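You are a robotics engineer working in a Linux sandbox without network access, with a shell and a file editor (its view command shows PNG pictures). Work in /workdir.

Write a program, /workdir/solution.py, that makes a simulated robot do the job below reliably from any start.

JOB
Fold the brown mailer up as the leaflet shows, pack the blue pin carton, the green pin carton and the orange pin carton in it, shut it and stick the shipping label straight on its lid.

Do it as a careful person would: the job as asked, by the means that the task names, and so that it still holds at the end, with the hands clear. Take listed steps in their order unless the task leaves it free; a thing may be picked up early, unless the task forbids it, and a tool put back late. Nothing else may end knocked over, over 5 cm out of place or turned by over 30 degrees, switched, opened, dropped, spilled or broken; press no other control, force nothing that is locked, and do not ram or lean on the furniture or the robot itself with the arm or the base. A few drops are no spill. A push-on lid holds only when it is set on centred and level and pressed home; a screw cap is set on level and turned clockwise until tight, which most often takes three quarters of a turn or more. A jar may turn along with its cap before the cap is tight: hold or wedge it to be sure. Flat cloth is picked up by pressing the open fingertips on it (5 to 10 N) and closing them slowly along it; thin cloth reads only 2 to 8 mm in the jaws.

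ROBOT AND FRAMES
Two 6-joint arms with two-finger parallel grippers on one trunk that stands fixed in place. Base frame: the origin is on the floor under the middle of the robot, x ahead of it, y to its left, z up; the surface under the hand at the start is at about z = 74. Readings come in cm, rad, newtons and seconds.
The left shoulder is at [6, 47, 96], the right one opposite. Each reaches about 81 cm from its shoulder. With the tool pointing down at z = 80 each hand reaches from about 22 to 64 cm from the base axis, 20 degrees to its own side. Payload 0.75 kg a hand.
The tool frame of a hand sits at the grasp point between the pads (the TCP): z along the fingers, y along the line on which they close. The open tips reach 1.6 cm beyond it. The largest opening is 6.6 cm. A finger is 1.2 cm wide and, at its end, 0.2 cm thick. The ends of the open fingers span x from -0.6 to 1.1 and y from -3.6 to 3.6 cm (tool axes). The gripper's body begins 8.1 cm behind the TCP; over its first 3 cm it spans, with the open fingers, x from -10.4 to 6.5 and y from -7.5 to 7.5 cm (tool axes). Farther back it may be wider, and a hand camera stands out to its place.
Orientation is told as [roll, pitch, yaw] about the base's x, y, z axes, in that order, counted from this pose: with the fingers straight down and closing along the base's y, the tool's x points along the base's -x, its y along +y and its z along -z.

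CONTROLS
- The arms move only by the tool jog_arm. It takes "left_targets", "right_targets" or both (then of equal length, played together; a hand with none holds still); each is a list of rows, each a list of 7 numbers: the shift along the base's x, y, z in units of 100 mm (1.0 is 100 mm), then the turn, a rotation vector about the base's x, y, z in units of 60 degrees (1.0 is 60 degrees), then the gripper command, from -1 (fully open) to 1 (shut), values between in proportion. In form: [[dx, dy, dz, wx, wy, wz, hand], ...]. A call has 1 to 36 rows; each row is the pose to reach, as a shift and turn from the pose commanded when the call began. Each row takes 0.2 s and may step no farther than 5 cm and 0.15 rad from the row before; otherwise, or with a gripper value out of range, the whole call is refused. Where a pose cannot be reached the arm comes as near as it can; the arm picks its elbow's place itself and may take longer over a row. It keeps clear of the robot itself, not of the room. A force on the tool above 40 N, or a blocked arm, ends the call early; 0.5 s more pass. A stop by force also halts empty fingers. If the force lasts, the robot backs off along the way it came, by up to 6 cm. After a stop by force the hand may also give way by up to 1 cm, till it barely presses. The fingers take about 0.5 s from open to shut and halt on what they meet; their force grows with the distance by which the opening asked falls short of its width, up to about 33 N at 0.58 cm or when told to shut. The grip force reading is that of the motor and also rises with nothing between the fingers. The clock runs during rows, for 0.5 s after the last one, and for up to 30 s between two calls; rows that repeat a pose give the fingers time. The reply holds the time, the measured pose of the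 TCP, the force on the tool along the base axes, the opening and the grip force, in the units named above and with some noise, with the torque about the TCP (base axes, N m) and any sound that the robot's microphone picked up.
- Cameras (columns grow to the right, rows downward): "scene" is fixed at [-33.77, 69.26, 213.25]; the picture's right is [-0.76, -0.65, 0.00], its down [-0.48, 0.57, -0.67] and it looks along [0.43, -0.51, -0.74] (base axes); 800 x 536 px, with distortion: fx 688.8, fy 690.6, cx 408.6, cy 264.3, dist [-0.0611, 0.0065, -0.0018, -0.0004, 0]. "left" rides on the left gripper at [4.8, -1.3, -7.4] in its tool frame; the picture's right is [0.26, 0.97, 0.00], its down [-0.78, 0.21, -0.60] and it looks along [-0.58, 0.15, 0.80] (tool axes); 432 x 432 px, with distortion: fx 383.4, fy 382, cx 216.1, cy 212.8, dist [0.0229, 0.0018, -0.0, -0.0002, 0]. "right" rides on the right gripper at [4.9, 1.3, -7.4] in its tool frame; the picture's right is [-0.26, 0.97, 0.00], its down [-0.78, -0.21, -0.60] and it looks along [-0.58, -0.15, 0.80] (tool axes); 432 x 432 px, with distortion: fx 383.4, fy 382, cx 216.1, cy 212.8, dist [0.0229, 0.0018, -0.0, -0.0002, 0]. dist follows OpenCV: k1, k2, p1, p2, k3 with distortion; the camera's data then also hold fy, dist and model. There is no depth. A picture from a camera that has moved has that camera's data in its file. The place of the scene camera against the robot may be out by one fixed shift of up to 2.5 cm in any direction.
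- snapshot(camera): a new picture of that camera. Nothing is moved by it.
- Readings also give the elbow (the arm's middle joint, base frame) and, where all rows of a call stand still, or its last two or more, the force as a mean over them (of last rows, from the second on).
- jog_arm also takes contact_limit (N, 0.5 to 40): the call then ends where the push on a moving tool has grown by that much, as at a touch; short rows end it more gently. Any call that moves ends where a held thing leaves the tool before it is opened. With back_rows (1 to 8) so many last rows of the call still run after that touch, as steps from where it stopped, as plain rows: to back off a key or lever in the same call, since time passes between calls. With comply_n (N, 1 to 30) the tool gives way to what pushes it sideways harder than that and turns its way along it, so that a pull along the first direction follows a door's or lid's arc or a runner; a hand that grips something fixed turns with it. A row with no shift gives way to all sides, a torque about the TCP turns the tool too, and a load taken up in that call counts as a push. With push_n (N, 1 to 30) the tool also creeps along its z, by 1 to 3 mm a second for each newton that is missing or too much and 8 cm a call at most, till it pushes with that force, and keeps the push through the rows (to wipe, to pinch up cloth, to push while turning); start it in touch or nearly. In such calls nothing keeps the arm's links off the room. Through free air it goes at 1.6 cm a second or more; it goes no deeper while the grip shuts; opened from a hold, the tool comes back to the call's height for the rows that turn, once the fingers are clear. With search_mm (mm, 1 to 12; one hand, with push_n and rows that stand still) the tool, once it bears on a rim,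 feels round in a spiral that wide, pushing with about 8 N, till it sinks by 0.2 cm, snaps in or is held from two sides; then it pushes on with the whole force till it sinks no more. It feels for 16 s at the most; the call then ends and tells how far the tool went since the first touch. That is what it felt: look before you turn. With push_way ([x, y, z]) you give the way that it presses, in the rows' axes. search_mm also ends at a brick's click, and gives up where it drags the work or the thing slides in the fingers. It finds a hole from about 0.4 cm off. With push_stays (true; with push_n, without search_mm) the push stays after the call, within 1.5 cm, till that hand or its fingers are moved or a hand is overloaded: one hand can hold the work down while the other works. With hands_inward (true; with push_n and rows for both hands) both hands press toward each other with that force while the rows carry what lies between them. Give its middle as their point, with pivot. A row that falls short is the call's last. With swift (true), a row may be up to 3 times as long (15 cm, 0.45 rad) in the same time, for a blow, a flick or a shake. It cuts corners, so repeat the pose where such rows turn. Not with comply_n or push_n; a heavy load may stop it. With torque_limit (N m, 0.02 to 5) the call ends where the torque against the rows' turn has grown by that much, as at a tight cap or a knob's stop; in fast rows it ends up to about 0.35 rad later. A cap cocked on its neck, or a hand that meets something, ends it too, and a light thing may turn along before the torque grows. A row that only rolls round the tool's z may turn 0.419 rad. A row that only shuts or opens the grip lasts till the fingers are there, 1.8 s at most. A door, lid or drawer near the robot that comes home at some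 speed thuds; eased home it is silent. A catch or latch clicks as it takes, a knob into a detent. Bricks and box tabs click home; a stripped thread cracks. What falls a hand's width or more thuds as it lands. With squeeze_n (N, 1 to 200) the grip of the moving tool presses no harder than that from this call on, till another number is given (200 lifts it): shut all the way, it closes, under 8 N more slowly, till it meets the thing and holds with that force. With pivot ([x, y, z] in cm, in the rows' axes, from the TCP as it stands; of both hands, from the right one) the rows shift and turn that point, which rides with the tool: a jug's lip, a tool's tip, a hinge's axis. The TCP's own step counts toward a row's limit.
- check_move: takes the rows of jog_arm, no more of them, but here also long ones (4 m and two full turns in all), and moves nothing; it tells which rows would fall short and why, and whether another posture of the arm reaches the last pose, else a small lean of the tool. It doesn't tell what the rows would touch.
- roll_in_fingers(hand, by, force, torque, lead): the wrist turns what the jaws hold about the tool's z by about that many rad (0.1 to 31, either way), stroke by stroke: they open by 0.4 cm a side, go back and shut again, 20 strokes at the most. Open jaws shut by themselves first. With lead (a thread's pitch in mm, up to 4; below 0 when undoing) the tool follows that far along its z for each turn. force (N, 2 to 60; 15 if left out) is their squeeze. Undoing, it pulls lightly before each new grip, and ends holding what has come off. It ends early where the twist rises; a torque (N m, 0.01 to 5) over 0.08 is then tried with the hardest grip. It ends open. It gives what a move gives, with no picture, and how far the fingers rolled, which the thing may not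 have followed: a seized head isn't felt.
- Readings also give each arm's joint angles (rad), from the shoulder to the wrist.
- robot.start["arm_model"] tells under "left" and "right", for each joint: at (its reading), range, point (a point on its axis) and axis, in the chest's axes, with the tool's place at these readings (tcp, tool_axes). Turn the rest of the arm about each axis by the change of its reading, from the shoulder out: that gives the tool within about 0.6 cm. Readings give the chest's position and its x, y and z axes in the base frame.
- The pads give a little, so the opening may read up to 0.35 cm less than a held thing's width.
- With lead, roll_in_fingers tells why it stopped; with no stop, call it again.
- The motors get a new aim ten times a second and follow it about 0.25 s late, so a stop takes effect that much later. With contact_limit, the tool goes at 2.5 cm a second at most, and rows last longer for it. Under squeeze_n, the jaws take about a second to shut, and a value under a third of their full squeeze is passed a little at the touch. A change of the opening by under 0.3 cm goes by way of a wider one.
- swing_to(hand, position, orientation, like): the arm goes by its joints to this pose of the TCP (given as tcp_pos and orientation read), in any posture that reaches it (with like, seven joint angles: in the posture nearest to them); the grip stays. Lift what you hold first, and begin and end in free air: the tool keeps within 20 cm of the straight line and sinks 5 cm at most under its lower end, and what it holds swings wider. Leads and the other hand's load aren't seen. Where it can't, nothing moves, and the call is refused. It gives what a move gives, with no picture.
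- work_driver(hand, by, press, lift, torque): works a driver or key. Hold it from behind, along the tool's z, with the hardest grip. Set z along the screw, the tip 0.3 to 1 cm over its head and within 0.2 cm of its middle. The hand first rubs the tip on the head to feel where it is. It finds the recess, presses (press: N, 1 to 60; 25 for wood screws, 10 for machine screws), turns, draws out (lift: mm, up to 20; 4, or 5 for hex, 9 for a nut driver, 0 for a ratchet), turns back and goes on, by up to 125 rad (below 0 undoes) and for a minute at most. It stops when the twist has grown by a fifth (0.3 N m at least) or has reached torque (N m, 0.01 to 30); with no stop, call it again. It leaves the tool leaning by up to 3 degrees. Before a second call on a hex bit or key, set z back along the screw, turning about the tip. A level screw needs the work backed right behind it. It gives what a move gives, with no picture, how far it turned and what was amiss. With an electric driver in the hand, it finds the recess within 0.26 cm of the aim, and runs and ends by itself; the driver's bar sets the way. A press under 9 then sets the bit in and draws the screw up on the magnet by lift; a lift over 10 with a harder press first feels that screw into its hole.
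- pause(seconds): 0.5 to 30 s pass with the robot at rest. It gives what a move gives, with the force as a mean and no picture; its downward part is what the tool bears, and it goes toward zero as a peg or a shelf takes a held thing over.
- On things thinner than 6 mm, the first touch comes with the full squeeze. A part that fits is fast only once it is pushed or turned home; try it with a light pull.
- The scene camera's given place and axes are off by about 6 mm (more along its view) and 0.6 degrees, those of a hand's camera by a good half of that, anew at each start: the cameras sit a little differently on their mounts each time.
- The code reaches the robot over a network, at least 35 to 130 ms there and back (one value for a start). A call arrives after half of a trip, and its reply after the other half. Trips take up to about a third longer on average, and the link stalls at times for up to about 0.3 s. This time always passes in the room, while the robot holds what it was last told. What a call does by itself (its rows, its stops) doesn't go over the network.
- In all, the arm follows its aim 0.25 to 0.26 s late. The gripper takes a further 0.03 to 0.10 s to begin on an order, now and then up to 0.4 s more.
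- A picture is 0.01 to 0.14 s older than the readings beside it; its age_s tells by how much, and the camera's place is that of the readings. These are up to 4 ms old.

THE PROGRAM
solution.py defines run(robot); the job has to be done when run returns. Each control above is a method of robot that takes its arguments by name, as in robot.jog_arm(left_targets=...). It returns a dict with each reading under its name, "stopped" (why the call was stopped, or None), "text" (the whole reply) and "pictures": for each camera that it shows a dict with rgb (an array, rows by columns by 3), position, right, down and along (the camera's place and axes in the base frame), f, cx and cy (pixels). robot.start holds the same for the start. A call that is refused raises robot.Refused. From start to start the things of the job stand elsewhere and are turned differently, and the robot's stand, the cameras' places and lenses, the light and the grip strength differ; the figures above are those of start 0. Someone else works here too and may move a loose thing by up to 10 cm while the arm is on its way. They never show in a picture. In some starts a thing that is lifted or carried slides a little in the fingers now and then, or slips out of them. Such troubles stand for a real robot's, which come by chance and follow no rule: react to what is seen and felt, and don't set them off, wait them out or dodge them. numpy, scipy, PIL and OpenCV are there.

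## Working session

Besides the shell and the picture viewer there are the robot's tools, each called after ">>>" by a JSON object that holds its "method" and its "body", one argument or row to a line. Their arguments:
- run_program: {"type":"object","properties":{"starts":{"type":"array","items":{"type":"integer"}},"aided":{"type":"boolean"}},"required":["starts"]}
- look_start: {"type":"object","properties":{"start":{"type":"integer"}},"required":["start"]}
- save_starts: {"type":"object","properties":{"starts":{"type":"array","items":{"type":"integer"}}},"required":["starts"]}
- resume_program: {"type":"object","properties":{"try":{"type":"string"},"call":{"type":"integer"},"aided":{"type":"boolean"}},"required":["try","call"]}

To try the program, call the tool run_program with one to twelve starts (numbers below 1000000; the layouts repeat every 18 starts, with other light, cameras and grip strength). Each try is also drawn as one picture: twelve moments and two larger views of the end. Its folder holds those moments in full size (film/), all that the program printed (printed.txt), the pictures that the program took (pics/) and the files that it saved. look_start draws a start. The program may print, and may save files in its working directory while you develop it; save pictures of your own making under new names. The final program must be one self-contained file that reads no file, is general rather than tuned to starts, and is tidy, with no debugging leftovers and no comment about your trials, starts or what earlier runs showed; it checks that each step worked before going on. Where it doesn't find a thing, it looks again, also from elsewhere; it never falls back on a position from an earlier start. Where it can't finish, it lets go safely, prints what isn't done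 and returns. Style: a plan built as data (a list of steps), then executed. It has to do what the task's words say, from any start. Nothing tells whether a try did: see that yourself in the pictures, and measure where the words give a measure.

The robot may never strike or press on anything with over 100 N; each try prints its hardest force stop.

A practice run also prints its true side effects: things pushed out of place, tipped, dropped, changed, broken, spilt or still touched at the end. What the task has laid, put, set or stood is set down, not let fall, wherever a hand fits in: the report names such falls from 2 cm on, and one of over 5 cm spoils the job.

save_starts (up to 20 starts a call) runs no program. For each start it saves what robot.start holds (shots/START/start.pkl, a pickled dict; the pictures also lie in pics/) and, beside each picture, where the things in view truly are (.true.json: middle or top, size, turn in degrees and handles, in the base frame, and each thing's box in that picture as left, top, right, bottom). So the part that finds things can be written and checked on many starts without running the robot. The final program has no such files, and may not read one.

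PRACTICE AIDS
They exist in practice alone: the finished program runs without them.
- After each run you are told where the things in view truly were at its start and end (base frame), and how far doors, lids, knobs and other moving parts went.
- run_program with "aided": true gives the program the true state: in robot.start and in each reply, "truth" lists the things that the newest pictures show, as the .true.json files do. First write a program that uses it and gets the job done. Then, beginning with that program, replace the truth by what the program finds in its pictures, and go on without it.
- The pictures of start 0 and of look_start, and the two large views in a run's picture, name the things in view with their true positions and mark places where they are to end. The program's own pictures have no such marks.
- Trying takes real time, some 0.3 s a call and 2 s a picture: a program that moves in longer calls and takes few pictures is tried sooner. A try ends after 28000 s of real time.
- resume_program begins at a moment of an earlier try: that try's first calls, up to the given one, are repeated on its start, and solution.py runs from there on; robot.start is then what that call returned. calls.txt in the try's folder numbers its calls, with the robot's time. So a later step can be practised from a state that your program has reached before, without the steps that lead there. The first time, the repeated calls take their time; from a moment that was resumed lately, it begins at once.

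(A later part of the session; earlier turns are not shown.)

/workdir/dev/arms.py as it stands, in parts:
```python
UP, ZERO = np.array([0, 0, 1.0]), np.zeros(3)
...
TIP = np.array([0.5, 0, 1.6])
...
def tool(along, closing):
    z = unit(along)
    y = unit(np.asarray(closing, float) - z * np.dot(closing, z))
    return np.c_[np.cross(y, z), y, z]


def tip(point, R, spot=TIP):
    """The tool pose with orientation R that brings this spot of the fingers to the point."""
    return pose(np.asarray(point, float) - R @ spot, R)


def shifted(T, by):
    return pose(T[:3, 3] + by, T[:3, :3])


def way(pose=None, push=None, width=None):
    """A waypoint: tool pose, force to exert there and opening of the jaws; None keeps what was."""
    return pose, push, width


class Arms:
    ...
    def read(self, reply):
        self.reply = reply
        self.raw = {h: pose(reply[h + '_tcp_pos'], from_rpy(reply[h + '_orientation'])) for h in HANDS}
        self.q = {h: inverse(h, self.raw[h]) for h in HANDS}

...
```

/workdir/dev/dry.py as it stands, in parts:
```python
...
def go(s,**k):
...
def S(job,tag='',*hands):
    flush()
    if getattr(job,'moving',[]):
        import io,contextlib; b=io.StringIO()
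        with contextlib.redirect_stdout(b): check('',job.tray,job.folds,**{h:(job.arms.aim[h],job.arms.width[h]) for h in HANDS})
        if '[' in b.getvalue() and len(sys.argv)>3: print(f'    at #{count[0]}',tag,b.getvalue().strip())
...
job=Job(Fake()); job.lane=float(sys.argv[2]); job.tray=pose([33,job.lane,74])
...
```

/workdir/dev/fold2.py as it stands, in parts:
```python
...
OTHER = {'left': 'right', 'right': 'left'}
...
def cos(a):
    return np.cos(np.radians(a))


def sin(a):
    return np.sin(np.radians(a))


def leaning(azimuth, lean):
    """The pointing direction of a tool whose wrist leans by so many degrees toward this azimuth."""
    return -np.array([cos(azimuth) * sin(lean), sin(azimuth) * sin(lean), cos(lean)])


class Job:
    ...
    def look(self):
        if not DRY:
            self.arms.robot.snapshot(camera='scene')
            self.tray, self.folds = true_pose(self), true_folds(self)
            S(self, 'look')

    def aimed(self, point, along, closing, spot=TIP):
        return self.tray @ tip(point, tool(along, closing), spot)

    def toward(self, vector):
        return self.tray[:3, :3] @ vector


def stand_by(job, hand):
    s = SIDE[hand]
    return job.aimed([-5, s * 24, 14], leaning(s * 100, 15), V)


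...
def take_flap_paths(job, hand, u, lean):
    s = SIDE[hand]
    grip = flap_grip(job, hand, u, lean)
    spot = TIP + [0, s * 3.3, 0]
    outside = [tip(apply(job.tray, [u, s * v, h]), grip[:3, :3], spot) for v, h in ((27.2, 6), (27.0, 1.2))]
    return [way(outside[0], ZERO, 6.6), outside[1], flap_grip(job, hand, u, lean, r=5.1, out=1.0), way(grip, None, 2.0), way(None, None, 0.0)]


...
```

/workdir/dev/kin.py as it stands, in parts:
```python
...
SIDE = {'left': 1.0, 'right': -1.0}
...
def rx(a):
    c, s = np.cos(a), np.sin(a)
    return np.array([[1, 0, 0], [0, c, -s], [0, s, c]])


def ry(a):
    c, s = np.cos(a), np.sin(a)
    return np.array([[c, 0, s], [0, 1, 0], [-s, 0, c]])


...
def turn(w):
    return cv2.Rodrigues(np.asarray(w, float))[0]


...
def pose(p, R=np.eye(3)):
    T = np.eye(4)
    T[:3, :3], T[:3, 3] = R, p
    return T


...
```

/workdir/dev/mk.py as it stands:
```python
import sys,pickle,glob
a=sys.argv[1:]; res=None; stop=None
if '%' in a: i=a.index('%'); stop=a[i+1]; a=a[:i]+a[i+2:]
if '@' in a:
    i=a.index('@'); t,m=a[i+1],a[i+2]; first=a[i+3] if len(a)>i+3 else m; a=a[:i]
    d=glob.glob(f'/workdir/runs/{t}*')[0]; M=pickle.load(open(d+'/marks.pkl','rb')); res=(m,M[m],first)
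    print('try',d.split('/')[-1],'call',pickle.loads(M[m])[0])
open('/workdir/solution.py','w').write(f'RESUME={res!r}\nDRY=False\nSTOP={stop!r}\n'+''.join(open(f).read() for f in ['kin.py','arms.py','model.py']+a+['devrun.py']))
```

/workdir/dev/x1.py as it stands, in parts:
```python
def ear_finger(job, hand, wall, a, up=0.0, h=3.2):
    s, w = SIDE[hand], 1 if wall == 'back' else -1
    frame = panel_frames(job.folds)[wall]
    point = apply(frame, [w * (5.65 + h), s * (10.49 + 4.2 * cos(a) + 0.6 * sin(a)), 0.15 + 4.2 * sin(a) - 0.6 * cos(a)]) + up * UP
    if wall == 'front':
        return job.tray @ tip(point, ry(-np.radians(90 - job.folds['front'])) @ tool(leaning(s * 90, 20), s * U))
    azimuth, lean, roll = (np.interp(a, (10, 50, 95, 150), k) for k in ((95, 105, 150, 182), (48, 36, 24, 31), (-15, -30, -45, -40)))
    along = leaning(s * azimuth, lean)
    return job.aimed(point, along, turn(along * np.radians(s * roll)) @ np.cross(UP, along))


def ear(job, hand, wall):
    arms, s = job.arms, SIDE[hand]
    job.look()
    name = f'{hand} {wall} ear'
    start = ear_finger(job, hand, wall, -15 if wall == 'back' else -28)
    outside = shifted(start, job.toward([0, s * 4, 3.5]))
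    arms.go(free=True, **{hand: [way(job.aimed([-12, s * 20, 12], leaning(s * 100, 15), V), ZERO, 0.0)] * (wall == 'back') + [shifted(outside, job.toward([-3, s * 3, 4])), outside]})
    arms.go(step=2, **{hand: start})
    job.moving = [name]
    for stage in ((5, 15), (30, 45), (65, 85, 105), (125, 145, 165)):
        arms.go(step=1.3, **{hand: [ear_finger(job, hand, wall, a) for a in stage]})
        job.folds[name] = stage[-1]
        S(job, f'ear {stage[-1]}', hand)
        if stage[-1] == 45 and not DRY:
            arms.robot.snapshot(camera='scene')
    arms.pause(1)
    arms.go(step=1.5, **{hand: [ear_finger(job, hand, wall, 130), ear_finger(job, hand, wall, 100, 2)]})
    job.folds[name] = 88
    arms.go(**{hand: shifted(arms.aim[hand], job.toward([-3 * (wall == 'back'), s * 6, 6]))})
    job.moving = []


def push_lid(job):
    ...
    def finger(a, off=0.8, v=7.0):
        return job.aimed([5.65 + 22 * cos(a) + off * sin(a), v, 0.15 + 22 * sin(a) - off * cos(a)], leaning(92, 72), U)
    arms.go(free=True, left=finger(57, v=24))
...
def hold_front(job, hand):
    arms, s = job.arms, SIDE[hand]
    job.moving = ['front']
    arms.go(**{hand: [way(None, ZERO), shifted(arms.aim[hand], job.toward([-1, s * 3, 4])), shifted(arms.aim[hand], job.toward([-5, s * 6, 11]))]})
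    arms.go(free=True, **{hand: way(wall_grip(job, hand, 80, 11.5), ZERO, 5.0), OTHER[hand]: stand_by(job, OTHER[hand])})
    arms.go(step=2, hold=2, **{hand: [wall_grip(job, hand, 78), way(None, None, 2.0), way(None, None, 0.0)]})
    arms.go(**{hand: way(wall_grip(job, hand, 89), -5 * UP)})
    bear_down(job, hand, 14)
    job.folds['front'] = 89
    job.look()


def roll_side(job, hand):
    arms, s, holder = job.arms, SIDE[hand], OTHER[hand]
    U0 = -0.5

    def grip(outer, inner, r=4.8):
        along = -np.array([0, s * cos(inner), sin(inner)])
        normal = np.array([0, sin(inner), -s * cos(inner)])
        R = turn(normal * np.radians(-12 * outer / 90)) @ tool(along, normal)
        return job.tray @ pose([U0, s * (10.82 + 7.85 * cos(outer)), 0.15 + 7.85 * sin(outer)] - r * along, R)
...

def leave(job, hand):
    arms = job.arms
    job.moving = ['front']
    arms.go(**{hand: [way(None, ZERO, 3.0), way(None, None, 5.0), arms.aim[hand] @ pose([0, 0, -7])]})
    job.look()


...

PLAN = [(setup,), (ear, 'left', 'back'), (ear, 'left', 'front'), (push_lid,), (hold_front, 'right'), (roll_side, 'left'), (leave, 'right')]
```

```bash
cd /workdir; cat $(ls -d runs/* | tail -1)/out.txt
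```

```text
== ear_left_front call 78 t 156.3
[79] look | [44.5, 2.9, 74.2] y1 t0 front~71 back=62 Li=29 Lbe=85 Ri=30
[82] ear 15 l: e[-0.27 -0.23 -0.19] F[-4.  2.  1.] w0.0 | [44.5, 2.9, 74.2] y1 t0 front~90 back~62 Li=29 Lfe=5 Lbe=85 Ri=30
[83] ear 45 l: e[-0.41  0.14 -0.44] F[-6.  4.  0.] w0.0 | [44.7, 2.9, 74.3] y-1 t1 front~95 back~60 Li=29 Lfe=15 Lbe=85 Ri=30
[85] ear 105 l: e[-0.25  0.17 -0.29] F[-5.  4.  1.] w0.0 | [45.9, 2.9, 74.2] y-6 t0 front=97 back=62 Li~29 Lfe=2 Lbe=85 Ri=30
[86] ear 165 l: e[-0.06 -0.15 -0.08] F[0. 1. 2.] w0.0 | [45.9, 2.9, 74.2] y-7 t0 front=81 back=62 Li~29 Lfe=2 Lbe=85 Ri=30
== push_lid call 89 t 171.5
[90] look | [46.3, 3.0, 74.2] y-9 t0 front=71 back=62 Li~29 Lfe=2 Lbe~85 Ri=30
Traceback (most recent call last):
  File "solution.py", line 860, in run
    p[0](job,*p[1:])
    ~~~~^^^^^^^^^^^^
  File "solution.py", line 729, in push_lid
    arms.go(free=True, left=finger(57, v=24))
    ~~~~~~~^^^^^^^^^^^^^^^^^^^^^^^^^^^^^^^^^^
  File "solution.py", line 197, in go
    track = {h: self.track(h, now[h][0], goal[h][0], free) for h in HANDS}
                ~~~~~~~~~~^^^^^^^^^^^^^^^^^^^^^^^^^^^^^^^^
  File "solution.py", line 214, in track
    qa, qb = joints(hand, A), joints(hand, B)
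                              ~~~~~~^^^^^^^^^
  File "solution.py", line 126, in joints
    raise Trouble(f'the {hand} hand cannot reach {T[:3, 3].round(1)}')
<run_path>.Trouble: the left hand cannot reach [68.3 25.2 93.1]
```

```bash
cd /workdir/dev; python3 - <<'E'
s=open('x1.py').read()
s=s.replace("""        return job.tray @ tip(point, ry(-np.radians(90 - job.folds['front'])) @ tool(leaning(s * 90, 20), s * U))
""","""        return job.aimed(point, leaning(s * 85, 20), s * U)
""")
s=s.replace("22 * cos(a)","20 * cos(a)").replace("22 * sin(a)","20 * sin(a)").replace("finger(57","finger(52")
s=s.replace("PLAN = [(setup,), (ear, 'left', 'back'), (ear, 'left', 'front'), (push_lid,), (hold_front, 'right'), (roll_side, 'left'), (leave, 'right')]","PLAN = [(setup,), (ear, 'left', 'back'), (hold_front, 'right'), (ear, 'left', 'front'), (push_lid,), (roll_side, 'left'), (leave, 'right')]")
s=s.replace("""shifted(arms.aim[hand], job.toward([-1, s * 3, 4])), shifted(arms.aim[hand], job.toward([-5, s * 6, 11]))]})""","""shifted(arms.aim[hand], job.toward([-2, s * 2, 4])), shifted(arms.aim[hand], job.toward([-5, s * 6, 11]))]})""")
s=s.replace("""    arms, s = job.arms, SIDE[hand]
    job.moving = ['front']
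    arms.go(**{hand: [way(None, ZERO), shifted""","""    arms, s = job.arms, SIDE[hand]
    job.look()
    job.moving = ['front']
    arms.go(**{hand: [way(None, ZERO), shifted""")
open('x1.py','w').write(s)
E
python3 dry.py fold2.py,x1.py 3 | head -32; python3 mk.py fold2.py x1.py @ 020 ear_left_front hold_front_right
```

```text
== setup () 0 # 0
== ear ('left', 'back') 0 # 0
  ROW TOO LONG 1 left 17.1 1.39
  ROW TOO LONG 1 right 37.7 1.74
  #2 line 420 ear n=3: [l left back ear 0.0 finger@2] [l left inner 0.6 cam@2]
  #3 line 423 ear n=3: [l left inner 0.5 cam@0]
== hold_front ('right',) 16 # 8
  #9 line 459 hold_front n=6: [r right back ear 0.0 finger@0] [r right inner 0.0 cam@0]
  #11 line 461 hold_front n=8: [r right front ear 0.7 finger@5]
  #13 line 172 bear_down n=2: [r right front ear 0.4 finger@1]
== ear ('left', 'front') 27 # 14
  #20 line 423 ear n=6: [l front 0.0 finger@5]
  #21 line 429 ear n=4: [l front 0.4 finger@0]
== push_lid () 40 # 22
== roll_side ('left',) 46 # 24
  #28 line 490 roll_side n=6: [hands 0.6 @5]
  #29 line 493 roll_side n=6: [hands 1.3 @0]
  #30 line 496 roll_side n=4: [l left front ear 0.7 finger@3]
  #31 line 496 roll_side n=3: [l left front ear 0.6 finger@2]
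  #32 line 496 roll_side n=2: [l left front ear 0.5 finger@1]
== leave ('right',) 67 # 36
end 68.45000000000002
try 020_start7 call 78
```

>>> {"method": "resume_program", "body": {
  "try": "020_start7",
  "call": 78,
  "aided": true
}}

```text
start 7: the program ran to its end; ended at 204 s after 30 calls; force stops 1, the hardest at 44 N; side effects: mailer front is still touched; mailer left inner is still touched; picture: runs/022_start7/film.png
truly, at the start (base frame, cm): brown mailer middle [34.5, -1.0, 74.1], turned -88.0 degrees; blue pin carton middle [51.0, 28.6, 74.8], turned -180.0 degrees; brown mailer inside top [34.9, -1.0, 74.3], turned -88.0 degrees; green pin carton middle [52.8, 21.8, 74.8], turned -9.0 degrees; orange pin carton middle [55.2, 35.8, 74.8], turned -17.0 degrees; shipping label middle [43.1, -52.7, 81.5], turned -108.0 degrees; brown mailer right outer wall middle [35.1, -15.5, 74.1], turned to -0.0 degrees (shut 90.0, open 0.0); brown mailer left inner wall middle [33.7, 21.4, 74.1], turned to 0.0 degrees (shut 90.0, open 0.0); brown mailer right front ear middle [25.8, -14.4, 74.1], turned to -0.0 degrees (shut 90.0, open 0.0); brown mailer left wall top middle [33.8, 17.5, 74.1], turned to 0.0 degrees (shut 90.0, open 0.0); brown mailer right wall top middle [35.2, -19.5, 74.1], turned to 0.0 degrees (shut 90.0, open 0.0); brown mailer front wall middle [25.2, -1.4, 74.1], turned to -0.0 degrees (shut 90.0, open 0.0); brown mailer right back ear middle [44.2, -13.7, 74.1], turned to 0.0 degrees (shut 90.0, open 0.0); brown mailer left outer wall middle [34.0, 13.5, 74.1], turned to -0.0 degrees (shut 90.0, open 0.0); brown mailer back wall middle [43.8, -0.7, 74.1], turned to -0.0 degrees (shut 90.0, open 0.0);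 brown mailer left back ear middle [43.2, 12.3, 74.1], turned to 0.0 degrees (shut 90.0, open 0.0)
truly, at the end (base frame, cm): brown mailer middle [44.3, 2.7, 74.1], turned -91.0 degrees; blue pin carton middle [34.3, 48.1, 74.8], turned -90.0 degrees; green pin carton middle [26.4, 47.9, 74.8], turned 90.0 degrees; orange pin carton middle [42.4, 48.6, 74.8], turned -91.0 degrees; shipping label middle [43.1, -52.7, 81.5], turned -108.0 degrees; brown mailer left inner wall middle [44.4, 11.6, 81.4], turned to 102.5 degrees (shut 90.0, open 0.0); brown mailer right front ear middle [38.3, -10.2, 77.7], turned to 0.5 degrees (shut 90.0, open 0.0); brown mailer front wall middle [38.5, 2.8, 77.8], turned to 87.5 degrees (shut 90.0, open 0.0); brown mailer left wall top middle [44.5, 15.1, 81.6], turned to 8.7 degrees (shut 90.0, open 0.0); brown mailer left front ear middle [41.2, 13.2, 77.8], turned to 91.8 degrees (shut 90.0, open 0.0); brown mailer left back ear middle [49.2, 10.9, 77.7], turned to 151.4 degrees (shut 90.0, open 0.0); brown mailer left outer wall middle [44.5, 14.3, 77.7], turned to 77.5 degrees (shut 90.0, open 0.0); brown mailer lid middle [51.1, 2.6, 86.9], turned to -1.3 degrees (shut 90.0, open 0.0); brown mailer back wall middle [50.2, 2.6, 77.8], turned to 85.2 degrees (shut 90.0, open 0.0); brown mailer left lid wing middle [51.3, 15.0, 86.8], turned to 0.1 degrees (shut 90.0, open 0.0); brown mailer right outer wall middle [44.0, -11.8, 74.2], turned to 0.3 degrees (shut 90.0, open 0.0)
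truly, parts that move: brown mailer right outer wall turns from 90 (shut) to 0 (open) degrees: -0 at the start, -0 to 0.3 on the way, 0.3 at the end; brown mailer left inner wall turns from 90 (shut) to 0 (open) degrees: 0 at the start, 0 to 102.9 on the way, 102.5 at the end; brown mailer right front ear turns from 90 (shut) to 0 (open) degrees: -0 at the start, -0 to 0.6 on the way, 0.5 at the end; brown mailer left wall top turns from 90 (shut) to 0 (open) degrees: 0 at the start, -0.7 to 13.2 on the way, 8.7 at the end; brown mailer right wall top turns from 90 (shut) to 0 (open) degrees: 0 at the start, 0 to 0.4 on the way, 0.4 at the end; brown mailer front wall turns from 90 (shut) to 0 (open) degrees: -0 at the start, -0 to 88.9 on the way, 87.5 at the end; brown mailer right back ear turns from 90 (shut) to 0 (open) degrees: 0 at the start, -1.2 to 0 on the way, -1.1 at the end; brown mailer left outer wall turns from 90 (shut) to 0 (open) degrees: -0 at the start, -0 to 90.4 on the way, 77.5 at the end
```

```bash
cd /workdir; cat $(ls -d runs/* | tail -1)/out.txt
```

```text
== hold_front_right call 78 t 156.3
[79] look | [44.5, 2.9, 74.2] y1 t0 front~71 back=62 Li=29 Lbe=85 Ri=30
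[85] bears r: e[-0.08 -0.   -0.01] F[4. 5. 9.] w0.21 | [44.2, 2.9, 74.1] y0 t0 front=87 back=62 Li=29 Lbe~85 Ri=30
[86] look | [44.2, 2.9, 74.1] y0 t0 front=87 back=62 Li=29 Lbe~85 Ri=30
== ear_left_front call 86 t 168.4
[87] look | [44.2, 2.9, 74.1] y0 t0 front=87 back=62 Li=29 Lbe~85 Ri=30
[90] ear 15 l: e[-0.78 -0.37 -0.04] F[-6.  2.  2.] w0.0 | [44.4, 2.7, 74.1] y-2 t0 front=88 back~59 Li=29 Lfe=23 Lbe=85 Ri~30
[91] ear 45 l: e[-0.44 -0.01 -0.21] F[-5.  3.  3.] w0.0 | [44.4, 2.7, 74.1] y-2 t0 front=88 back~59 Li=29 Lfe=56 Lbe=85 Ri~30
[93] ear 105 l: e[ 0.16  0.39 -0.22] F[-4.  4.  1.] w0.0 | [44.4, 2.7, 74.1] y-2 t0 front=88 back=62 Li=29 Lfe=114 Lbe=85 Ri~30
[94] ear 165 l: e[ 0.65  0.45 -0.19] F[ 6. -2. -1.] w0.0 | [44.3, 2.7, 74.2] y-1 t0 front=86 back=62 Li=29 Lfe=165 Lbe=85 Ri~30
== push_lid call 97 t 182.7
[98] look | [44.2, 2.8, 74.1] y0 t0 front=87 back~62 Li=29 Lfe=92 Lbe=85 Ri~30
== roll_side_left call 100 t 189.0
[102] pinched l: e[ 0.19  0.3  -0.11] F[-2.  2.  2.] w0.21 | [44.2, 2.8, 74.1] y0 t0 front=87 back=78 Lo=2 Lt=8 Li=53 Lfe=92 Lbe=85 Ri~30
[104] look | [44.3, 2.7, 74.3] y-1 t2 front=89 back=77 Lo=90 Li=16 Lfe~92 Lbe=90 Ri~30
[104] raised l: e[-0.06  0.3  -0.24] F[-6.  8. -1.] w0.21 r: e[-0.1  -0.07 -0.04] F[ 1.  0. 11.] w0.21 | [44.3, 2.7, 74.3] y-1 t2 front=89 back=77 Lo=90 Li=16 Lfe~92 Lbe=90 Ri~30
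[105] level l: e[0.37 0.02 1.04] F[ 1. -2.  3.] w6.59 r: e[-0.09 -0.09 -0.03] F[ 1.  0. 12.] w0.21 | [44.3, 2.7, 74.1] y-1 t0 front=87 back=75 Lo=90 Lt=13 Li=70 Lfe~92 Lbe=90 Ri~30
[106] swapped l: e[-0.02 -0.91  0.77] F[ 3. -5.  6.] w6.51 r: e[-0.09 -0.08 -0.04] F[ 0.  0. 11.] w0.21 | [44.3, 2.7, 74.1] y-1 t0 front=87 back=75 Lo=54 Lt=10 Li=103 Lfe~92 Lbe=77 Ri~30
[107] down 40 l: e[-0.12 -2.86  3.7 ] F[-6. -5. 27.] w5.06 r: e[-0.09 -0.07 -0.05] F[ 0.  2. 11.] w0.21 | [44.3, 2.7, 74.1] y-1 t0 front=87 back=79 Lo=71 Lt=9 Li=103 Lfe~92 Lbe=128 Ri~30
   ! 108 ['stopped in row 3 (left hand): the force on the tool passed its limit at 44 N (the readings are from after the stop); the commanded pose is now the measured one']
raceback (most recent call last):
  File "solution.py", line 861, in run
    p[0](job,*p[1:])
    ~~~~^^^^^^^^^^^^
  File "solution.py", line 784, in roll_side
    arms.go(step=1.0, **{hand: [jaws(10.1 - 5.3 * cos(b), 7.45 - 5.3 * sin(b), 1.2 + 5.3 * cos(b), 0, -1) for b in stage]})
    ~~~~~~~^^^^^^^^^^^^^^^^^^^^^^^^^^^^^^^^^^^^^^^^^^^^^^^^^^^^^^^^^^^^^^^^^^^^^^^^^^^^^^^^^^^^^^^^^^^^^^^^^^^^^^^^^^^^^^^^
  File "solution.py", line 208, in go
    self.send({h: commands[h][first:first + 36] for h in HANDS}, free)
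    ~~~~~~~~~^^^^^^^^^^^^^^^^^^^^^^^^^^^^^^^^^^^^^^^^^^^^^^^^^^^^^^^^^
  File "solution.py", line 243, in send
    raise Trouble(f'the arms were stopped: {self.reply["stopped"]}')
<run_path>.Trouble: the arms were stopped: stopped in row 3 (left hand): the force on the tool passed its limit at 44 N (the readings are from after the stop); the commanded pose is now the measured one
```

```bash
cd /workdir; ls runs/022_start7 runs/022_start7/film runs/022_start7/pics | head -60; cat mont.py
```

```text
runs/022_start7:
calls.txt
film
film.png
log.pkl
marks.pkl
out.txt
pics
printed.txt
solution.py

runs/022_start7/film:
00_155s.png
01_156s.png
02_165s.png
03_165s.png
04_168s.png
05_169s.png
06_175s.png
07_183s.png
08_194s.png
09_194s.png
10_198s.png
11_204s.png

runs/022_start7/pics:
110_scene.json
110_scene.png
118_scene.json
118_scene.png
119_scene.json
119_scene.png
124_scene.json
124_scene.png
130_scene.json
130_scene.png
137_scene.json
137_scene.png
import sys
from PIL import Image, ImageDraw
def mont(files,out,cols=3,scale=1.0):
    ims=[Image.open(f).convert('RGB') for f in files]
    w=max(i.width for i in ims);h=max(i.height for i in ims)
    w=int(w*scale);h=int(h*scale)
    rows=(len(ims)+cols-1)//cols
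    W=Image.new('RGB',(w*cols,h*rows))
    for k,(i,f) in enumerate(zip(ims,files)):
        i=i.resize((int(i.width*scale),int(i.height*scale)),Image.LANCZOS)
        ImageDraw.Draw(i).text((3,3),f.split('/')[-1],fill=(255,255,0))
        W.paste(i,((k%cols)*w,(k//cols)*h))
    W.save(out)
if __name__=='__main__':
    mont(sys.argv[4:],sys.argv[1],int(sys.argv[2]),float(sys.argv[3]))
```

View /workdir/runs/022_start7/film.png

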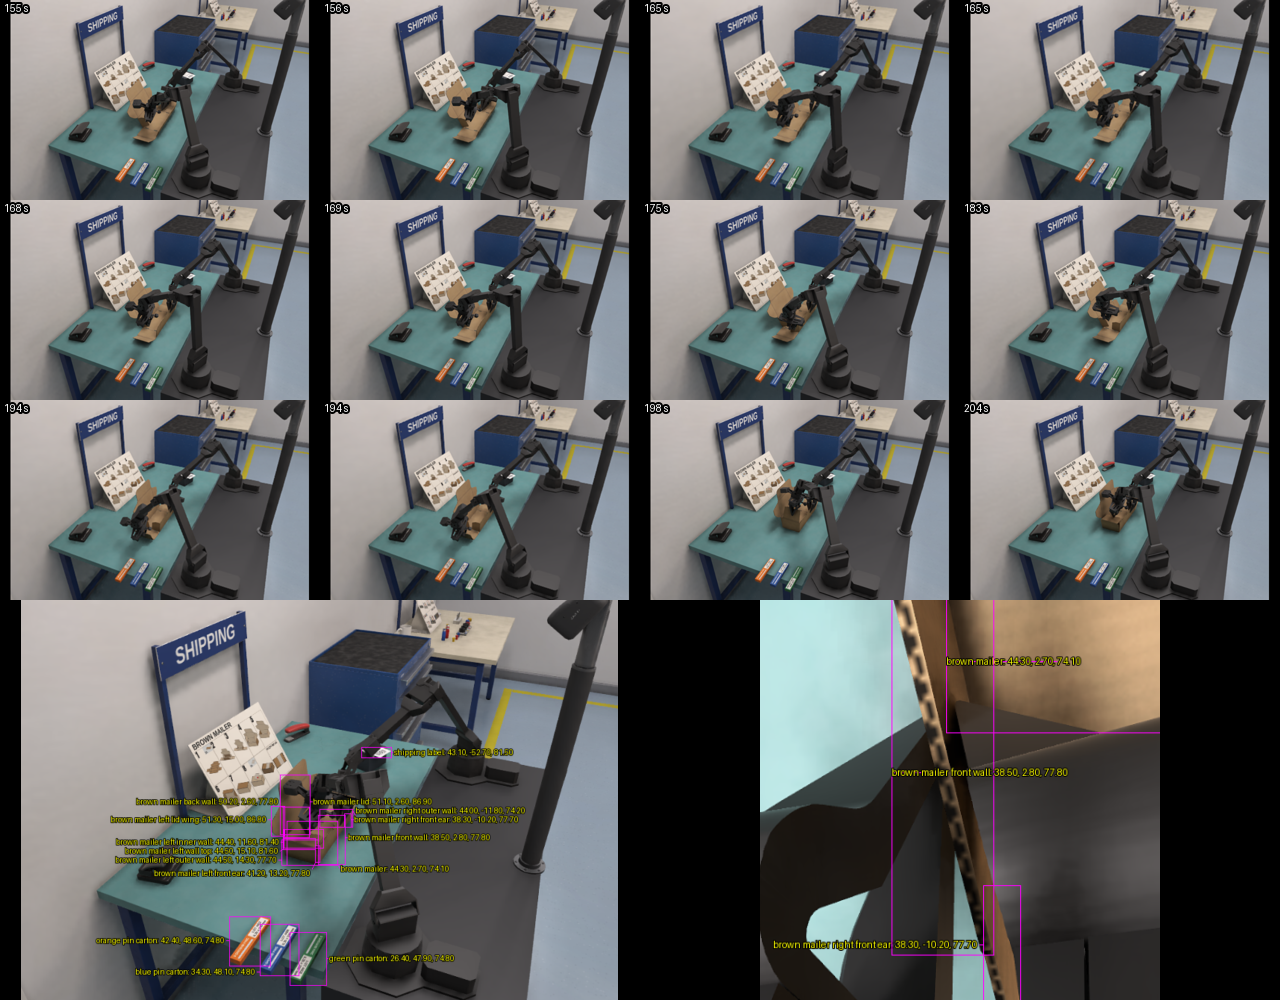

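```bash
cd /workdir/dev; python3 - <<'E'
s=open('x1.py').read()
i=s.index("def roll_side"); j=s.index("def leave")
new='''def raise_side(job, hand):
    arms, s, holder = job.arms, SIDE[hand], OTHER[hand]
    U0 = -0.5

    def grip(outer, inner, r=4.8):
        along = -np.array([0, s * cos(inner), sin(inner)])
        normal = np.array([0, sin(inner), -s * cos(inner)])
        R = turn(normal * np.radians(-12 * outer / 90)) @ tool(along, normal)
        return job.tray @ pose([U0, s * (10.82 + 7.85 * cos(outer)), 0.15 + 7.85 * sin(outer)] - r * along, R)
    job.moving = [hand + ' inner', hand + ' outer', hand + ' top', 'front']
    path = take_flap_paths(job, hand, U0, 0)
    arms.go(free=True, **{hand: path[0]})
    arms.go(step=2, angle=0.14, hold=2, **{hand: path[1:]})
    S(job, 'pinched', hand)
    arms.go(step=1.5, hold=3, **{hand: [grip(a, 64 + 0.45 * a) for a in np.linspace(15, 90, 6)]})
    job.folds.update({hand + ' outer': 90, hand + ' inner': 15})
    S(job, 'raised', hand, holder)
    arms.go(step=2, **{hand: [grip(70, 92), grip(50, 80), way(None, None, 3.0), way(grip(50, 80, 11), None, 5.0)]})
    job.folds.update({hand + ' outer': 47, hand + ' inner': 30})
    job.look()


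def roll_side(job, hand):
    arms, s, holder = job.arms, SIDE[hand], OTHER[hand]

    def caliper(bend, out=0.0, up=0.0, d=4.0):
        """The jaws astride the side wall's top, one tip on the outer wall and one on the flap, which is bent in so far."""
        lean = min(90 - bend / 2, 55)
        width = min(2 * d * cos(bend / 2) + 1.0 * sin(bend / 2), 6.6)
        R = rx(-s * np.radians(lean)) @ tool(leaning(180, np.interp(lean, (0, 40), (12, 0))), V)
        return way(job.tray @ tip([-0.5, s * (11.0 + out), 7.7 - d + up], R, TIP + [0, s * width / 2, 0]), None, width)
    job.moving = [hand + ' inner', hand + ' outer', hand + ' top', 'front']
    arms.go(free=True, **{hand: caliper(70, 12, 7)})
    arms.go(step=2, **{hand: [caliper(70, 11, 0), caliper(70, 5, 0)]})
    S(job, 'near', hand, holder)
    for stage in ((70,), (90, 110), (130, 150), (165, 180)):
        arms.go(step=1.2, **{hand: [caliper(b) for b in stage]})
        job.folds.update({hand + ' outer': 90, hand + ' top': max(stage[-1] - 95, 0), hand + ' inner': min(stage[-1], 95)})
        S(job, f'bend {stage[-1]}', hand, holder)
    arms.go(hold=3, **{hand: way(shifted(arms.aim[hand], ZERO), None, 0.0)})
    S(job, 'squeezed', hand)
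    arms.go(hold=1, **{hand: way(None, None, 3.0)})
    S(job, 'loose', hand)
    arms.go(**{hand: shifted(arms.aim[hand], 9 * UP)})
    job.moving = []
    arms.go(free=True, **{hand: stand_by(job, hand)})
    job.look()


'''
s=s[:i]+new+s[j:]
s=s.replace("(roll_side, 'left'), (leave","(raise_side, 'left'), (roll_side, 'left'), (leave")
open('x1.py','w').write(s)
E
python3 dry.py fold2.py,x1.py 3 | tail -22; python3 mk.py fold2.py x1.py @ 022 roll_side_left raise_side_left
```

```text
== setup () 0 # 0
== ear ('left', 'back') 0 # 0
  ROW TOO LONG 1 left 17.1 1.39
  ROW TOO LONG 1 right 37.7 1.74
  #2 line 420 ear n=3: [l left back ear 0.0 finger@2] [l left inner 0.6 cam@2]
  #3 line 423 ear n=3: [l left inner 0.5 cam@0]
== hold_front ('right',) 16 # 8
  #9 line 459 hold_front n=6: [r right back ear 0.0 finger@0] [r right inner 0.0 cam@0]
  #11 line 461 hold_front n=8: [r right front ear 0.7 finger@5]
  #13 line 172 bear_down n=2: [r right front ear 0.4 finger@1]
== ear ('left', 'front') 27 # 14
  #20 line 423 ear n=6: [l front 0.0 finger@5]
  #21 line 429 ear n=4: [l front 0.4 finger@0]
== push_lid () 40 # 22
== raise_side ('left',) 46 # 24
== roll_side ('left',) 57 # 28
  #32 line 504 roll_side n=4: [l left wing 0.0 stub@1]
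  #33 line 504 roll_side n=4: [l left wing 0.0 stub@0]
  #34 line 504 roll_side n=4: [l lid 0.6 stub@0] [l left wing 0.3 stub@0] [l left front ear 0.3 finger@3]
== leave ('right',) 72 # 38
end 73.75000000000001
try 022_start7 call 100
```

```bash
cd /workdir/dev; sed -i 's/np.interp(lean, (0, 40), (12, 0))/np.interp(lean, (0, 35, 55), (12, 12, 6))/; s/tip(\[-0.5, s \* (11.0 + out)/tip([-0.8, s * (11.0 + out)/' x1.py; python3 dry.py fold2.py,x1.py 3 | tail -8; python3 mk.py fold2.py x1.py @ 022 roll_side_left raise_side_left
```

```text
  #20 line 423 ear n=6: [l front 0.0 finger@5]
  #21 line 429 ear n=4: [l front 0.4 finger@0]
== push_lid () 40 # 22
== raise_side ('left',) 46 # 24
== roll_side ('left',) 57 # 28
  #34 line 504 roll_side n=4: [l left front ear 0.3 finger@3]
== leave ('right',) 72 # 38
end 73.55000000000001
try 022_start7 call 100
```

>>> {"method": "resume_program", "body": {
  "try": "022_start7",
  "call": 100,
  "aided": true
}}

```text
start 7: the program ran to its end; ended at 215 s after 14 calls; force stops 0; side effects: mailer front is still touched; mailer left inner is still touched; picture: runs/023_start7/film.png
truly, at the start (base frame, cm): brown mailer middle [34.5, -1.0, 74.1], turned -88.0 degrees; blue pin carton middle [51.0, 28.6, 74.8], turned -180.0 degrees; brown mailer inside top [34.9, -1.0, 74.3], turned -88.0 degrees; green pin carton middle [52.8, 21.8, 74.8], turned -9.0 degrees; orange pin carton middle [55.2, 35.8, 74.8], turned -17.0 degrees; shipping label middle [43.1, -52.7, 81.5], turned -108.0 degrees; brown mailer right outer wall middle [35.1, -15.5, 74.1], turned to -0.0 degrees (shut 90.0, open 0.0); brown mailer left inner wall middle [33.7, 21.4, 74.1], turned to 0.0 degrees (shut 90.0, open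 0.0); brown mailer right front ear middle [25.8, -14.4, 74.1], turned to -0.0 degrees (shut 90.0, open 0.0); brown mailer left wall top middle [33.8, 17.5, 74.1], turned to 0.0 degrees (shut 90.0, open 0.0); brown mailer right wall top middle [35.2, -19.5, 74.1], turned to 0.0 degrees (shut 90.0, open 0.0); brown mailer front wall middle [25.2, -1.4, 74.1], turned to -0.0 degrees (shut 90.0, open 0.0); brown mailer right back ear middle [44.2, -13.7, 74.1], turned to 0.0 degrees (shut 90.0, open 0.0); brown mailer left outer wall middle [34.0, 13.5, 74.1], turned to -0.0 degrees (shut 90.0, open 0.0); brown mailer back wall middle [43.8, -0.7, 74.1], turned to -0.0 degrees (shut 90.0, open 0.0); brown mailer left back ear middle [43.2, 12.3, 74.1], turned to 0.0 degrees (shut 90.0, open 0.0)
truly, at the end (base frame, cm): brown mailer middle [44.2, 2.7, 74.1], turned -90.0 degrees; blue pin carton middle [34.3, 48.1, 74.8], turned -90.0 degrees; green pin carton middle [26.4, 47.9, 74.8], turned 90.0 degrees; orange pin carton middle [42.4, 48.6, 74.8], turned -91.0 degrees; shipping label middle [43.1, -52.7, 81.5], turned -108.0 degrees; brown mailer left inner wall middle [44.2, 13.1, 85.6], turned to 17.4 degrees (shut 90.0, open 0.0); brown mailer left wall top middle [44.2, 14.1, 81.8], turned to 2.7 degrees (shut 90.0, open 0.0); brown mailer left outer wall middle [44.2, 13.8, 77.8], turned to 85.8 degrees (shut 90.0, open 0.0); brown mailer right front ear middle [38.3, -10.3, 77.7], turned to 0.5 degrees (shut 90.0, open 0.0); brown mailer front wall middle [38.4, 2.7, 77.8], turned to 87.8 degrees (shut 90.0, open 0.0); brown mailer left front ear middle [41.0, 13.1, 77.8], turned to 91.8 degrees (shut 90.0, open 0.0); brown mailer left back ear middle [48.4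, 13.2, 78.2], turned to 88.1 degrees (shut 90.0, open 0.0); brown mailer left lid wing middle [53.1, 15.1, 86.5], turned to 0.1 degrees (shut 90.0, open 0.0); brown mailer right outer wall middle [44.1, -11.8, 74.2], turned to 0.3 degrees (shut 90.0, open 0.0); brown mailer lid middle [53.1, 2.6, 86.5], turned to 0.7 degrees (shut 90.0, open 0.0); brown mailer back wall middle [50.8, 2.7, 77.7], turned to 74.9 degrees (shut 90.0, open 0.0)
truly, parts that move: brown mailer right outer wall turns from 90 (shut) to 0 (open) degrees: -0 at the start, -0 to 0.3 on the way, 0.3 at the end; brown mailer left inner wall turns from 90 (shut) to 0 (open) degrees: 0 at the start, -17.6 to 54.7 on the way, 17.4 at the end; brown mailer right front ear turns from 90 (shut) to 0 (open) degrees: -0 at the start, -0 to 0.6 on the way, 0.5 at the end; brown mailer left wall top turns from 90 (shut) to 0 (open) degrees: 0 at the start, -7.4 to 8.3 on the way, 2.7 at the end; brown mailer right wall top turns from 90 (shut) to 0 (open) degrees: 0 at the start, 0 to 0.4 on the way, 0.4 at the end; brown mailer front wall turns from 90 (shut) to 0 (open) degrees: -0 at the start, -0 to 88.3 on the way, 87.8 at the end; brown mailer right back ear turns from 90 (shut) to 0 (open) degrees: 0 at the start, -1.2 to 0 on the way, -1.1 at the end; brown mailer left outer wall turns from 90 (shut) to 0 (open) degrees: -0 at the start, -0 to 90.5 on the way, 85.8 at the end
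```

```bash
cd /workdir; cat $(ls -d runs/* | tail -1)/out.txt
```

```text
== raise_side_left call 100 t 189.0
[102] pinched l: e[ 0.18  0.35 -0.12] F[-3.  4.  2.] w0.21 | [44.2, 2.8, 74.1] y0 t0 front=87 back=78 Lt=8 Li=55 Lfe=92 Lbe=85 Ri~30
[103] raised l: e[ 0.03  0.25 -0.17] F[-5.  7. -1.] w0.21 r: e[-0.11 -0.08 -0.03] F[ 1. -1. 11.] w0.21 | [44.2, 2.7, 74.3] y-1 t1 front=88 back~79 Lo=90 Li=16 Lfe=92 Lbe=90 Ri~30
[105] look | [44.2, 2.7, 74.1] y-1 t0 front=87 back=77 Lo=43 Li=27 Lfe~92 Lbe~90 Ri~30
== roll_side_left call 105 t 200.8
[107] near l: e[-0.01 -0.22 -0.14] F[-4.  1.  1.] w6.55 r: e[-0.11 -0.08 -0.03] F[-1.  0. 11.] w0.21 | [44.2, 2.7, 74.1] y-1 t0 front=87 back~74 Lo=40 Li=30 Lfe=92 Lbe=85 Ri~30
[108] bend 70 l: e[0.57 0.53 0.2 ] F[-5.  8.  5.] w6.59 r: e[-0.09 -0.11 -0.04] F[ 0. -1. 12.] w0.21 | [44.3, 2.7, 74.1] y-1 t0 front=87 back=77 Lo=90 Lt=-7 Li=-18 Lfe=92 Lbe=90 Ri~30
[109] bend 110 l: e[1.61 0.63 1.32] F[2. 4. 8.] w5.54 r: e[-0.11 -0.11 -0.04] F[-1. -1. 12.] w0.21 | [44.3, 2.7, 74.2] y-1 t0 front=87 back=77 Lo=90 Li=-2 Lfe=95 Lbe=91 Ri~30
[110] bend 150 l: e[ 1.72 -0.09  2.18] F[ 1.  4. 19.] w4.28 r: e[-0.08 -0.12 -0.05] F[ 1. -1. 13.] w0.21 | [44.3, 2.6, 74.2] y-1 t0 front=87 back=77 Lo=90 Li=18 Lfe=94 Lbe=90 Ri~30
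[111] bend 180 l: e[1.72 0.63 1.49] F[-0.  4. 14.] w3.82 r: e[-0.07 -0.13 -0.04] F[ 0. -2. 12.] w0.21 | [44.3, 2.6, 74.1] y-1 t0 front=87 back=77 Lo=75 Lt=7 Li=47 Lfe=92 Lbe=85 Ri~30
[112] squeezed l: e[1.72 0.64 1.49] F[ 3.  4. 14.] w3.8 | [44.3, 2.6, 74.1] y-1 t0 front=87 back=77 Lo=75 Lt=7 Li=47 Lfe=92 Lbe=85 Ri~30
   ! 113 ["left hand out of reach, approached as far as the arm can: row 1 (row 1: the arm can't take that pose from this posture; short by 0.0 cm and 0.052 rad)"]
[113] loose l: e[1.71 0.62 1.5 ] F[-1.  0.  3.] w3.8 | [44.3, 2.6, 74.1] y-1 t0 front=87 back=77 Lo=75 Lt=7 Li=47 Lfe=92 Lbe=85 Ri~30
   ! 114 ['stopped in row 3 (left hand): the held thing left the tool; the commanded pose is now the measured one']
Traceback (most recent call last):
  File "solution.py", line 869, in run
    p[0](job,*p[1:])
    ~~~~^^^^^^^^^^^^
  File "solution.py", line 799, in roll_side
    arms.go(**{hand: shifted(arms.aim[hand], 9 * UP)})
    ~~~~~~~^^^^^^^^^^^^^^^^^^^^^^^^^^^^^^^^^^^^^^^^^^^
  File "solution.py", line 208, in go
    self.send({h: commands[h][first:first + 36] for h in HANDS}, free)
    ~~~~~~~~~^^^^^^^^^^^^^^^^^^^^^^^^^^^^^^^^^^^^^^^^^^^^^^^^^^^^^^^^^
  File "solution.py", line 243, in send
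    raise Trouble(f'the arms were stopped: {self.reply["stopped"]}')
<run_path>.Trouble: the arms were stopped: stopped in row 3 (left hand): the held thing left the tool; the commanded pose is now the measured one
```

```bash
cd /workdir/dev; python3 - <<'E'
s=open('x1.py').read()
s=s.replace("def caliper(bend, out=0.0, up=0.0, d=4.0):","def caliper(bend, out=0.0, up=0.0, d=4.0, most=6.6):")
s=s.replace("1.0 * sin(bend / 2), 6.6)","1.0 * sin(bend / 2), most)")
s=s.replace("caliper(70, 12, 7)})","caliper(70, 12.5, 8, most=1)})")
s=s.replace("[caliper(70, 11, 0), caliper(70, 5, 0)]","[caliper(70, 10, 2.5, most=1), caliper(70, 8, -0.7, most=1), caliper(70, 4, -0.7, most=1), caliper(70, 1.5, -0.3, most=2)]")
open('x1.py','w').write(s)
E
python3 dry.py fold2.py,x1.py 3 | tail -6; python3 mk.py fold2.py x1.py @ 023 roll_side_left
```

```text
== push_lid () 40 # 22
== raise_side ('left',) 46 # 24
== roll_side ('left',) 57 # 28
  #34 line 504 roll_side n=4: [l left front ear 0.3 finger@3]
== leave ('right',) 72 # 38
end 73.95000000000002
try 023_start7 call 105
```

>>> {"method": "resume_program", "body": {
  "try": "023_start7",
  "call": 105,
  "aided": true
}}

```text
start 7: the program ran to its end; ended at 219 s after 13 calls; force stops 0; side effects: none; picture: runs/024_start7/film.png
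truly, at the start (base frame, cm): brown mailer middle [34.5, -1.0, 74.1], turned -88.0 degrees; blue pin carton middle [51.0, 28.6, 74.8], turned -180.0 degrees; brown mailer inside top [34.9, -1.0, 74.3], turned -88.0 degrees; green pin carton middle [52.8, 21.8, 74.8], turned -9.0 degrees; orange pin carton middle [55.2, 35.8, 74.8], turned -17.0 degrees; shipping label middle [43.1, -52.7, 81.5], turned -108.0 degrees; brown mailer right outer wall middle [35.1, -15.5, 74.1], turned to -0.0 degrees (shut 90.0, open 0.0); brown mailer left inner wall middle [33.7, 21.4, 74.1], turned to 0.0 degrees (shut 90.0, open 0.0); brown mailer right front ear middle [25.8, -14.4, 74.1], turned to -0.0 degrees (shut 90.0, open 0.0); brown mailer left wall top middle [33.8, 17.5, 74.1], turned to 0.0 degrees (shut 90.0, open 0.0); brown mailer right wall top middle [35.2, -19.5, 74.1], turned to 0.0 degrees (shut 90.0, open 0.0); brown mailer front wall middle [25.2, -1.4, 74.1], turned to -0.0 degrees (shut 90.0, open 0.0); brown mailer right back ear middle [44.2, -13.7, 74.1], turned to 0.0 degrees (shut 90.0, open 0.0); brown mailer left outer wall middle [34.0, 13.5, 74.1], turned to -0.0 degrees (shut 90.0, open 0.0); brown mailer back wall middle [43.8, -0.7, 74.1], turned to -0.0 degrees (shut 90.0, open 0.0); brown mailer left back ear middle [43.2, 12.3, 74.1], turned to 0.0 degrees (shut 90.0, open 0.0)
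truly, at the end (base frame, cm): brown mailer middle [45.0, 1.7, 74.1], turned -93.0 degrees; blue pin carton middle [34.3, 48.1, 74.8], turned -90.0 degrees; brown mailer inside top [45.4, 1.7, 74.3], turned -93.0 degrees; green pin carton middle [26.4, 47.9, 74.8], turned 90.0 degrees; orange pin carton middle [42.4, 48.6, 74.8], turned -91.0 degrees; shipping label middle [43.1, -52.7, 81.5], turned -108.0 degrees; brown mailer right front ear middle [37.5, -10.9, 77.5], turned to 0.5 degrees (shut 90.0, open 0.0); brown mailer front wall middle [38.2, 2.1, 77.6], turned to 71.2 degrees (shut 90.0, open 0.0); brown mailer left inner wall middle [45.9, 17.3, 84.0], turned to 30.9 degrees (shut 90.0, open 0.0); brown mailer right outer wall middle [44.2, -12.8, 74.2], turned to 0.3 degrees (shut 90.0, open 0.0); brown mailer right lid wing middle [53.1, -11.2, 86.5], turned to 0.1 degrees (shut 90.0, open 0.0); brown mailer right back ear middle [50.8, -11.7, 77.5], turned to -1.1 degrees (shut 90.0, open 0.0); brown mailer right wall top middle [44.0, -16.8, 74.2], turned to 0.5 degrees (shut 90.0, open 0.0); brown mailer lid middle [53.8, 1.2, 86.6], turned to 0.6 degrees (shut 90.0, open 0.0); brown mailer back wall middle [51.6, 1.3, 77.7], turned to 75.6 degrees (shut 90.0, open 0.0); brown mailer right inner wall middle [43.8, -20.2, 76.0], turned to 30.1 degrees (shut 90.0, open 0.0)
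truly, parts that move: brown mailer right outer wall turns from 90 (shut) to 0 (open) degrees: -0 at the start, -0 to 2.5 on the way, 0.3 at the end; brown mailer left inner wall turns from 90 (shut) to 0 (open) degrees: 0 at the start, 0 to 54.7 on the way, 30.9 at the end; brown mailer right front ear turns from 90 (shut) to 0 (open) degrees: -0 at the start, -0 to 0.5 on the way, 0.5 at the end; brown mailer left wall top turns from 90 (shut) to 0 (open) degrees: 0 at the start, -0.5 to 11.2 on the way, 11.2 at the end; brown mailer right wall top turns from 90 (shut) to 0 (open) degrees: 0 at the start, 0 to 0.5 on the way, 0.5 at the end; brown mailer front wall turns from 90 (shut) to 0 (open) degrees: -0 at the start, -0 to 88.3 on the way, 71.2 at the end; brown mailer right back ear turns from 90 (shut) to 0 (open) degrees: 0 at the start, -1.1 to 0 on the way, -1.1 at the end; brown mailer left outer wall turns from 90 (shut) to 0 (open) degrees: -0 at the start, -0 to 92 on the way, 80 at the end
```

```bash
cd /workdir; cat $(ls -d runs/* | tail -1)/out.txt
```

```text
== roll_side_left call 105 t 200.9
[107] near l: e[ 0.23  0.46 -0.43] F[ 1.  2. -3.] w1.99 r: e[-0.11 -0.08 -0.03] F[ 0.  0. 12.] w0.21 | [44.2, 2.7, 74.1] y-1 t0 front=87 back=77 Lo=88 Li=27 Lfe=92 Lbe=89 Ri~30
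[108] bend 70 l: e[ 1.59  3.4  -1.99] F[  2.  13. -10.] w6.3 r: e[ 0.36 -0.51  0.23] F[-2. -7. 17.] w0.32 | [45.3, 2.0, 75.1] y-5 t4 front=87 back=77 Lo=90 Li=27 Lfe=97 Lbe=91 Ro=2 Ri~30
[109] bend 110 l: e[ 2.48  3.45 -0.88] F[ 3. 12. -4.] w5.1 r: e[ 0.69 -1.05 -0.09] F[-2. -8. 16.] w0.32 | [45.6, 1.2, 74.3] y-7 t1 front=87 back=77 Lo=91 Li=27 Lfe=120 Lbe=94 Ri~30
[110] bend 150 l: e[2.43 2.23 0.94] F[-1. 13. 11.] w2.81 r: e[ 0.66 -1.05 -0.14] F[-0. -6. 16.] w0.29 | [45.5, 1.2, 74.1] y-6 t0 front=87 back=77 Lo=92 Li=27 Lfe=140 Lbe=97 Ri~30
[111] bend 180 l: e[1.94 1.56 1.08] F[ 0.  8. 10.] w0.84 r: e[ 0.66 -1.04 -0.14] F[-0. -6. 15.] w0.29 | [45.5, 1.2, 74.1] y-6 t0 front=87 back=77 Lo=91 Li=35 Lfe=128 Lbe=95 Ri~30
[112] squeezed l: e[1.58 1.26 0.74] F[ 5.  4. 10.] w0.0 | [45.5, 1.2, 74.1] y-6 t0 front=87 back=77 Lo=91 Li=37 Lfe=120 Lbe=94 Ri~30
[113] loose l: e[1.91 2.26 0.72] F[ 1. 12. 15.] w2.67 | [45.7, 1.0, 74.1] y-7 t0 front=87 back=77 Lo=92 Li=31 Lfe=151 Lbe=98 Ri~30
[116] look | [45.2, 1.5, 74.1] y-3 t0 front=87 back=76 Lo~80 Lt=11 Li=31 Lfe=92 Lbe~86 Ri=30
== leave_right call 116 t 216.6
[118] look | [45.0, 1.7, 74.1] y-3 t0 front=71 back=76 Lo~80 Lt~11 Li=31 Lfe~92 Lbe~86 Ri=30
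== end call 118 t 218.8
```

```bash
cd /workdir/dev; python3 - <<'E'
s=open('x1.py').read()
s=s.replace("caliper(70, 4, -0.7, most=1), caliper(70, 1.5, -0.3, most=2)]","caliper(70, 5.5, -0.3, most=3), caliper(70, 4.5, 0.2)]")
open('x1.py','w').write(s)
E
python3 mk.py fold2.py x1.py @ 023 roll_side_left
```

```text
try 023_start7 call 105
```

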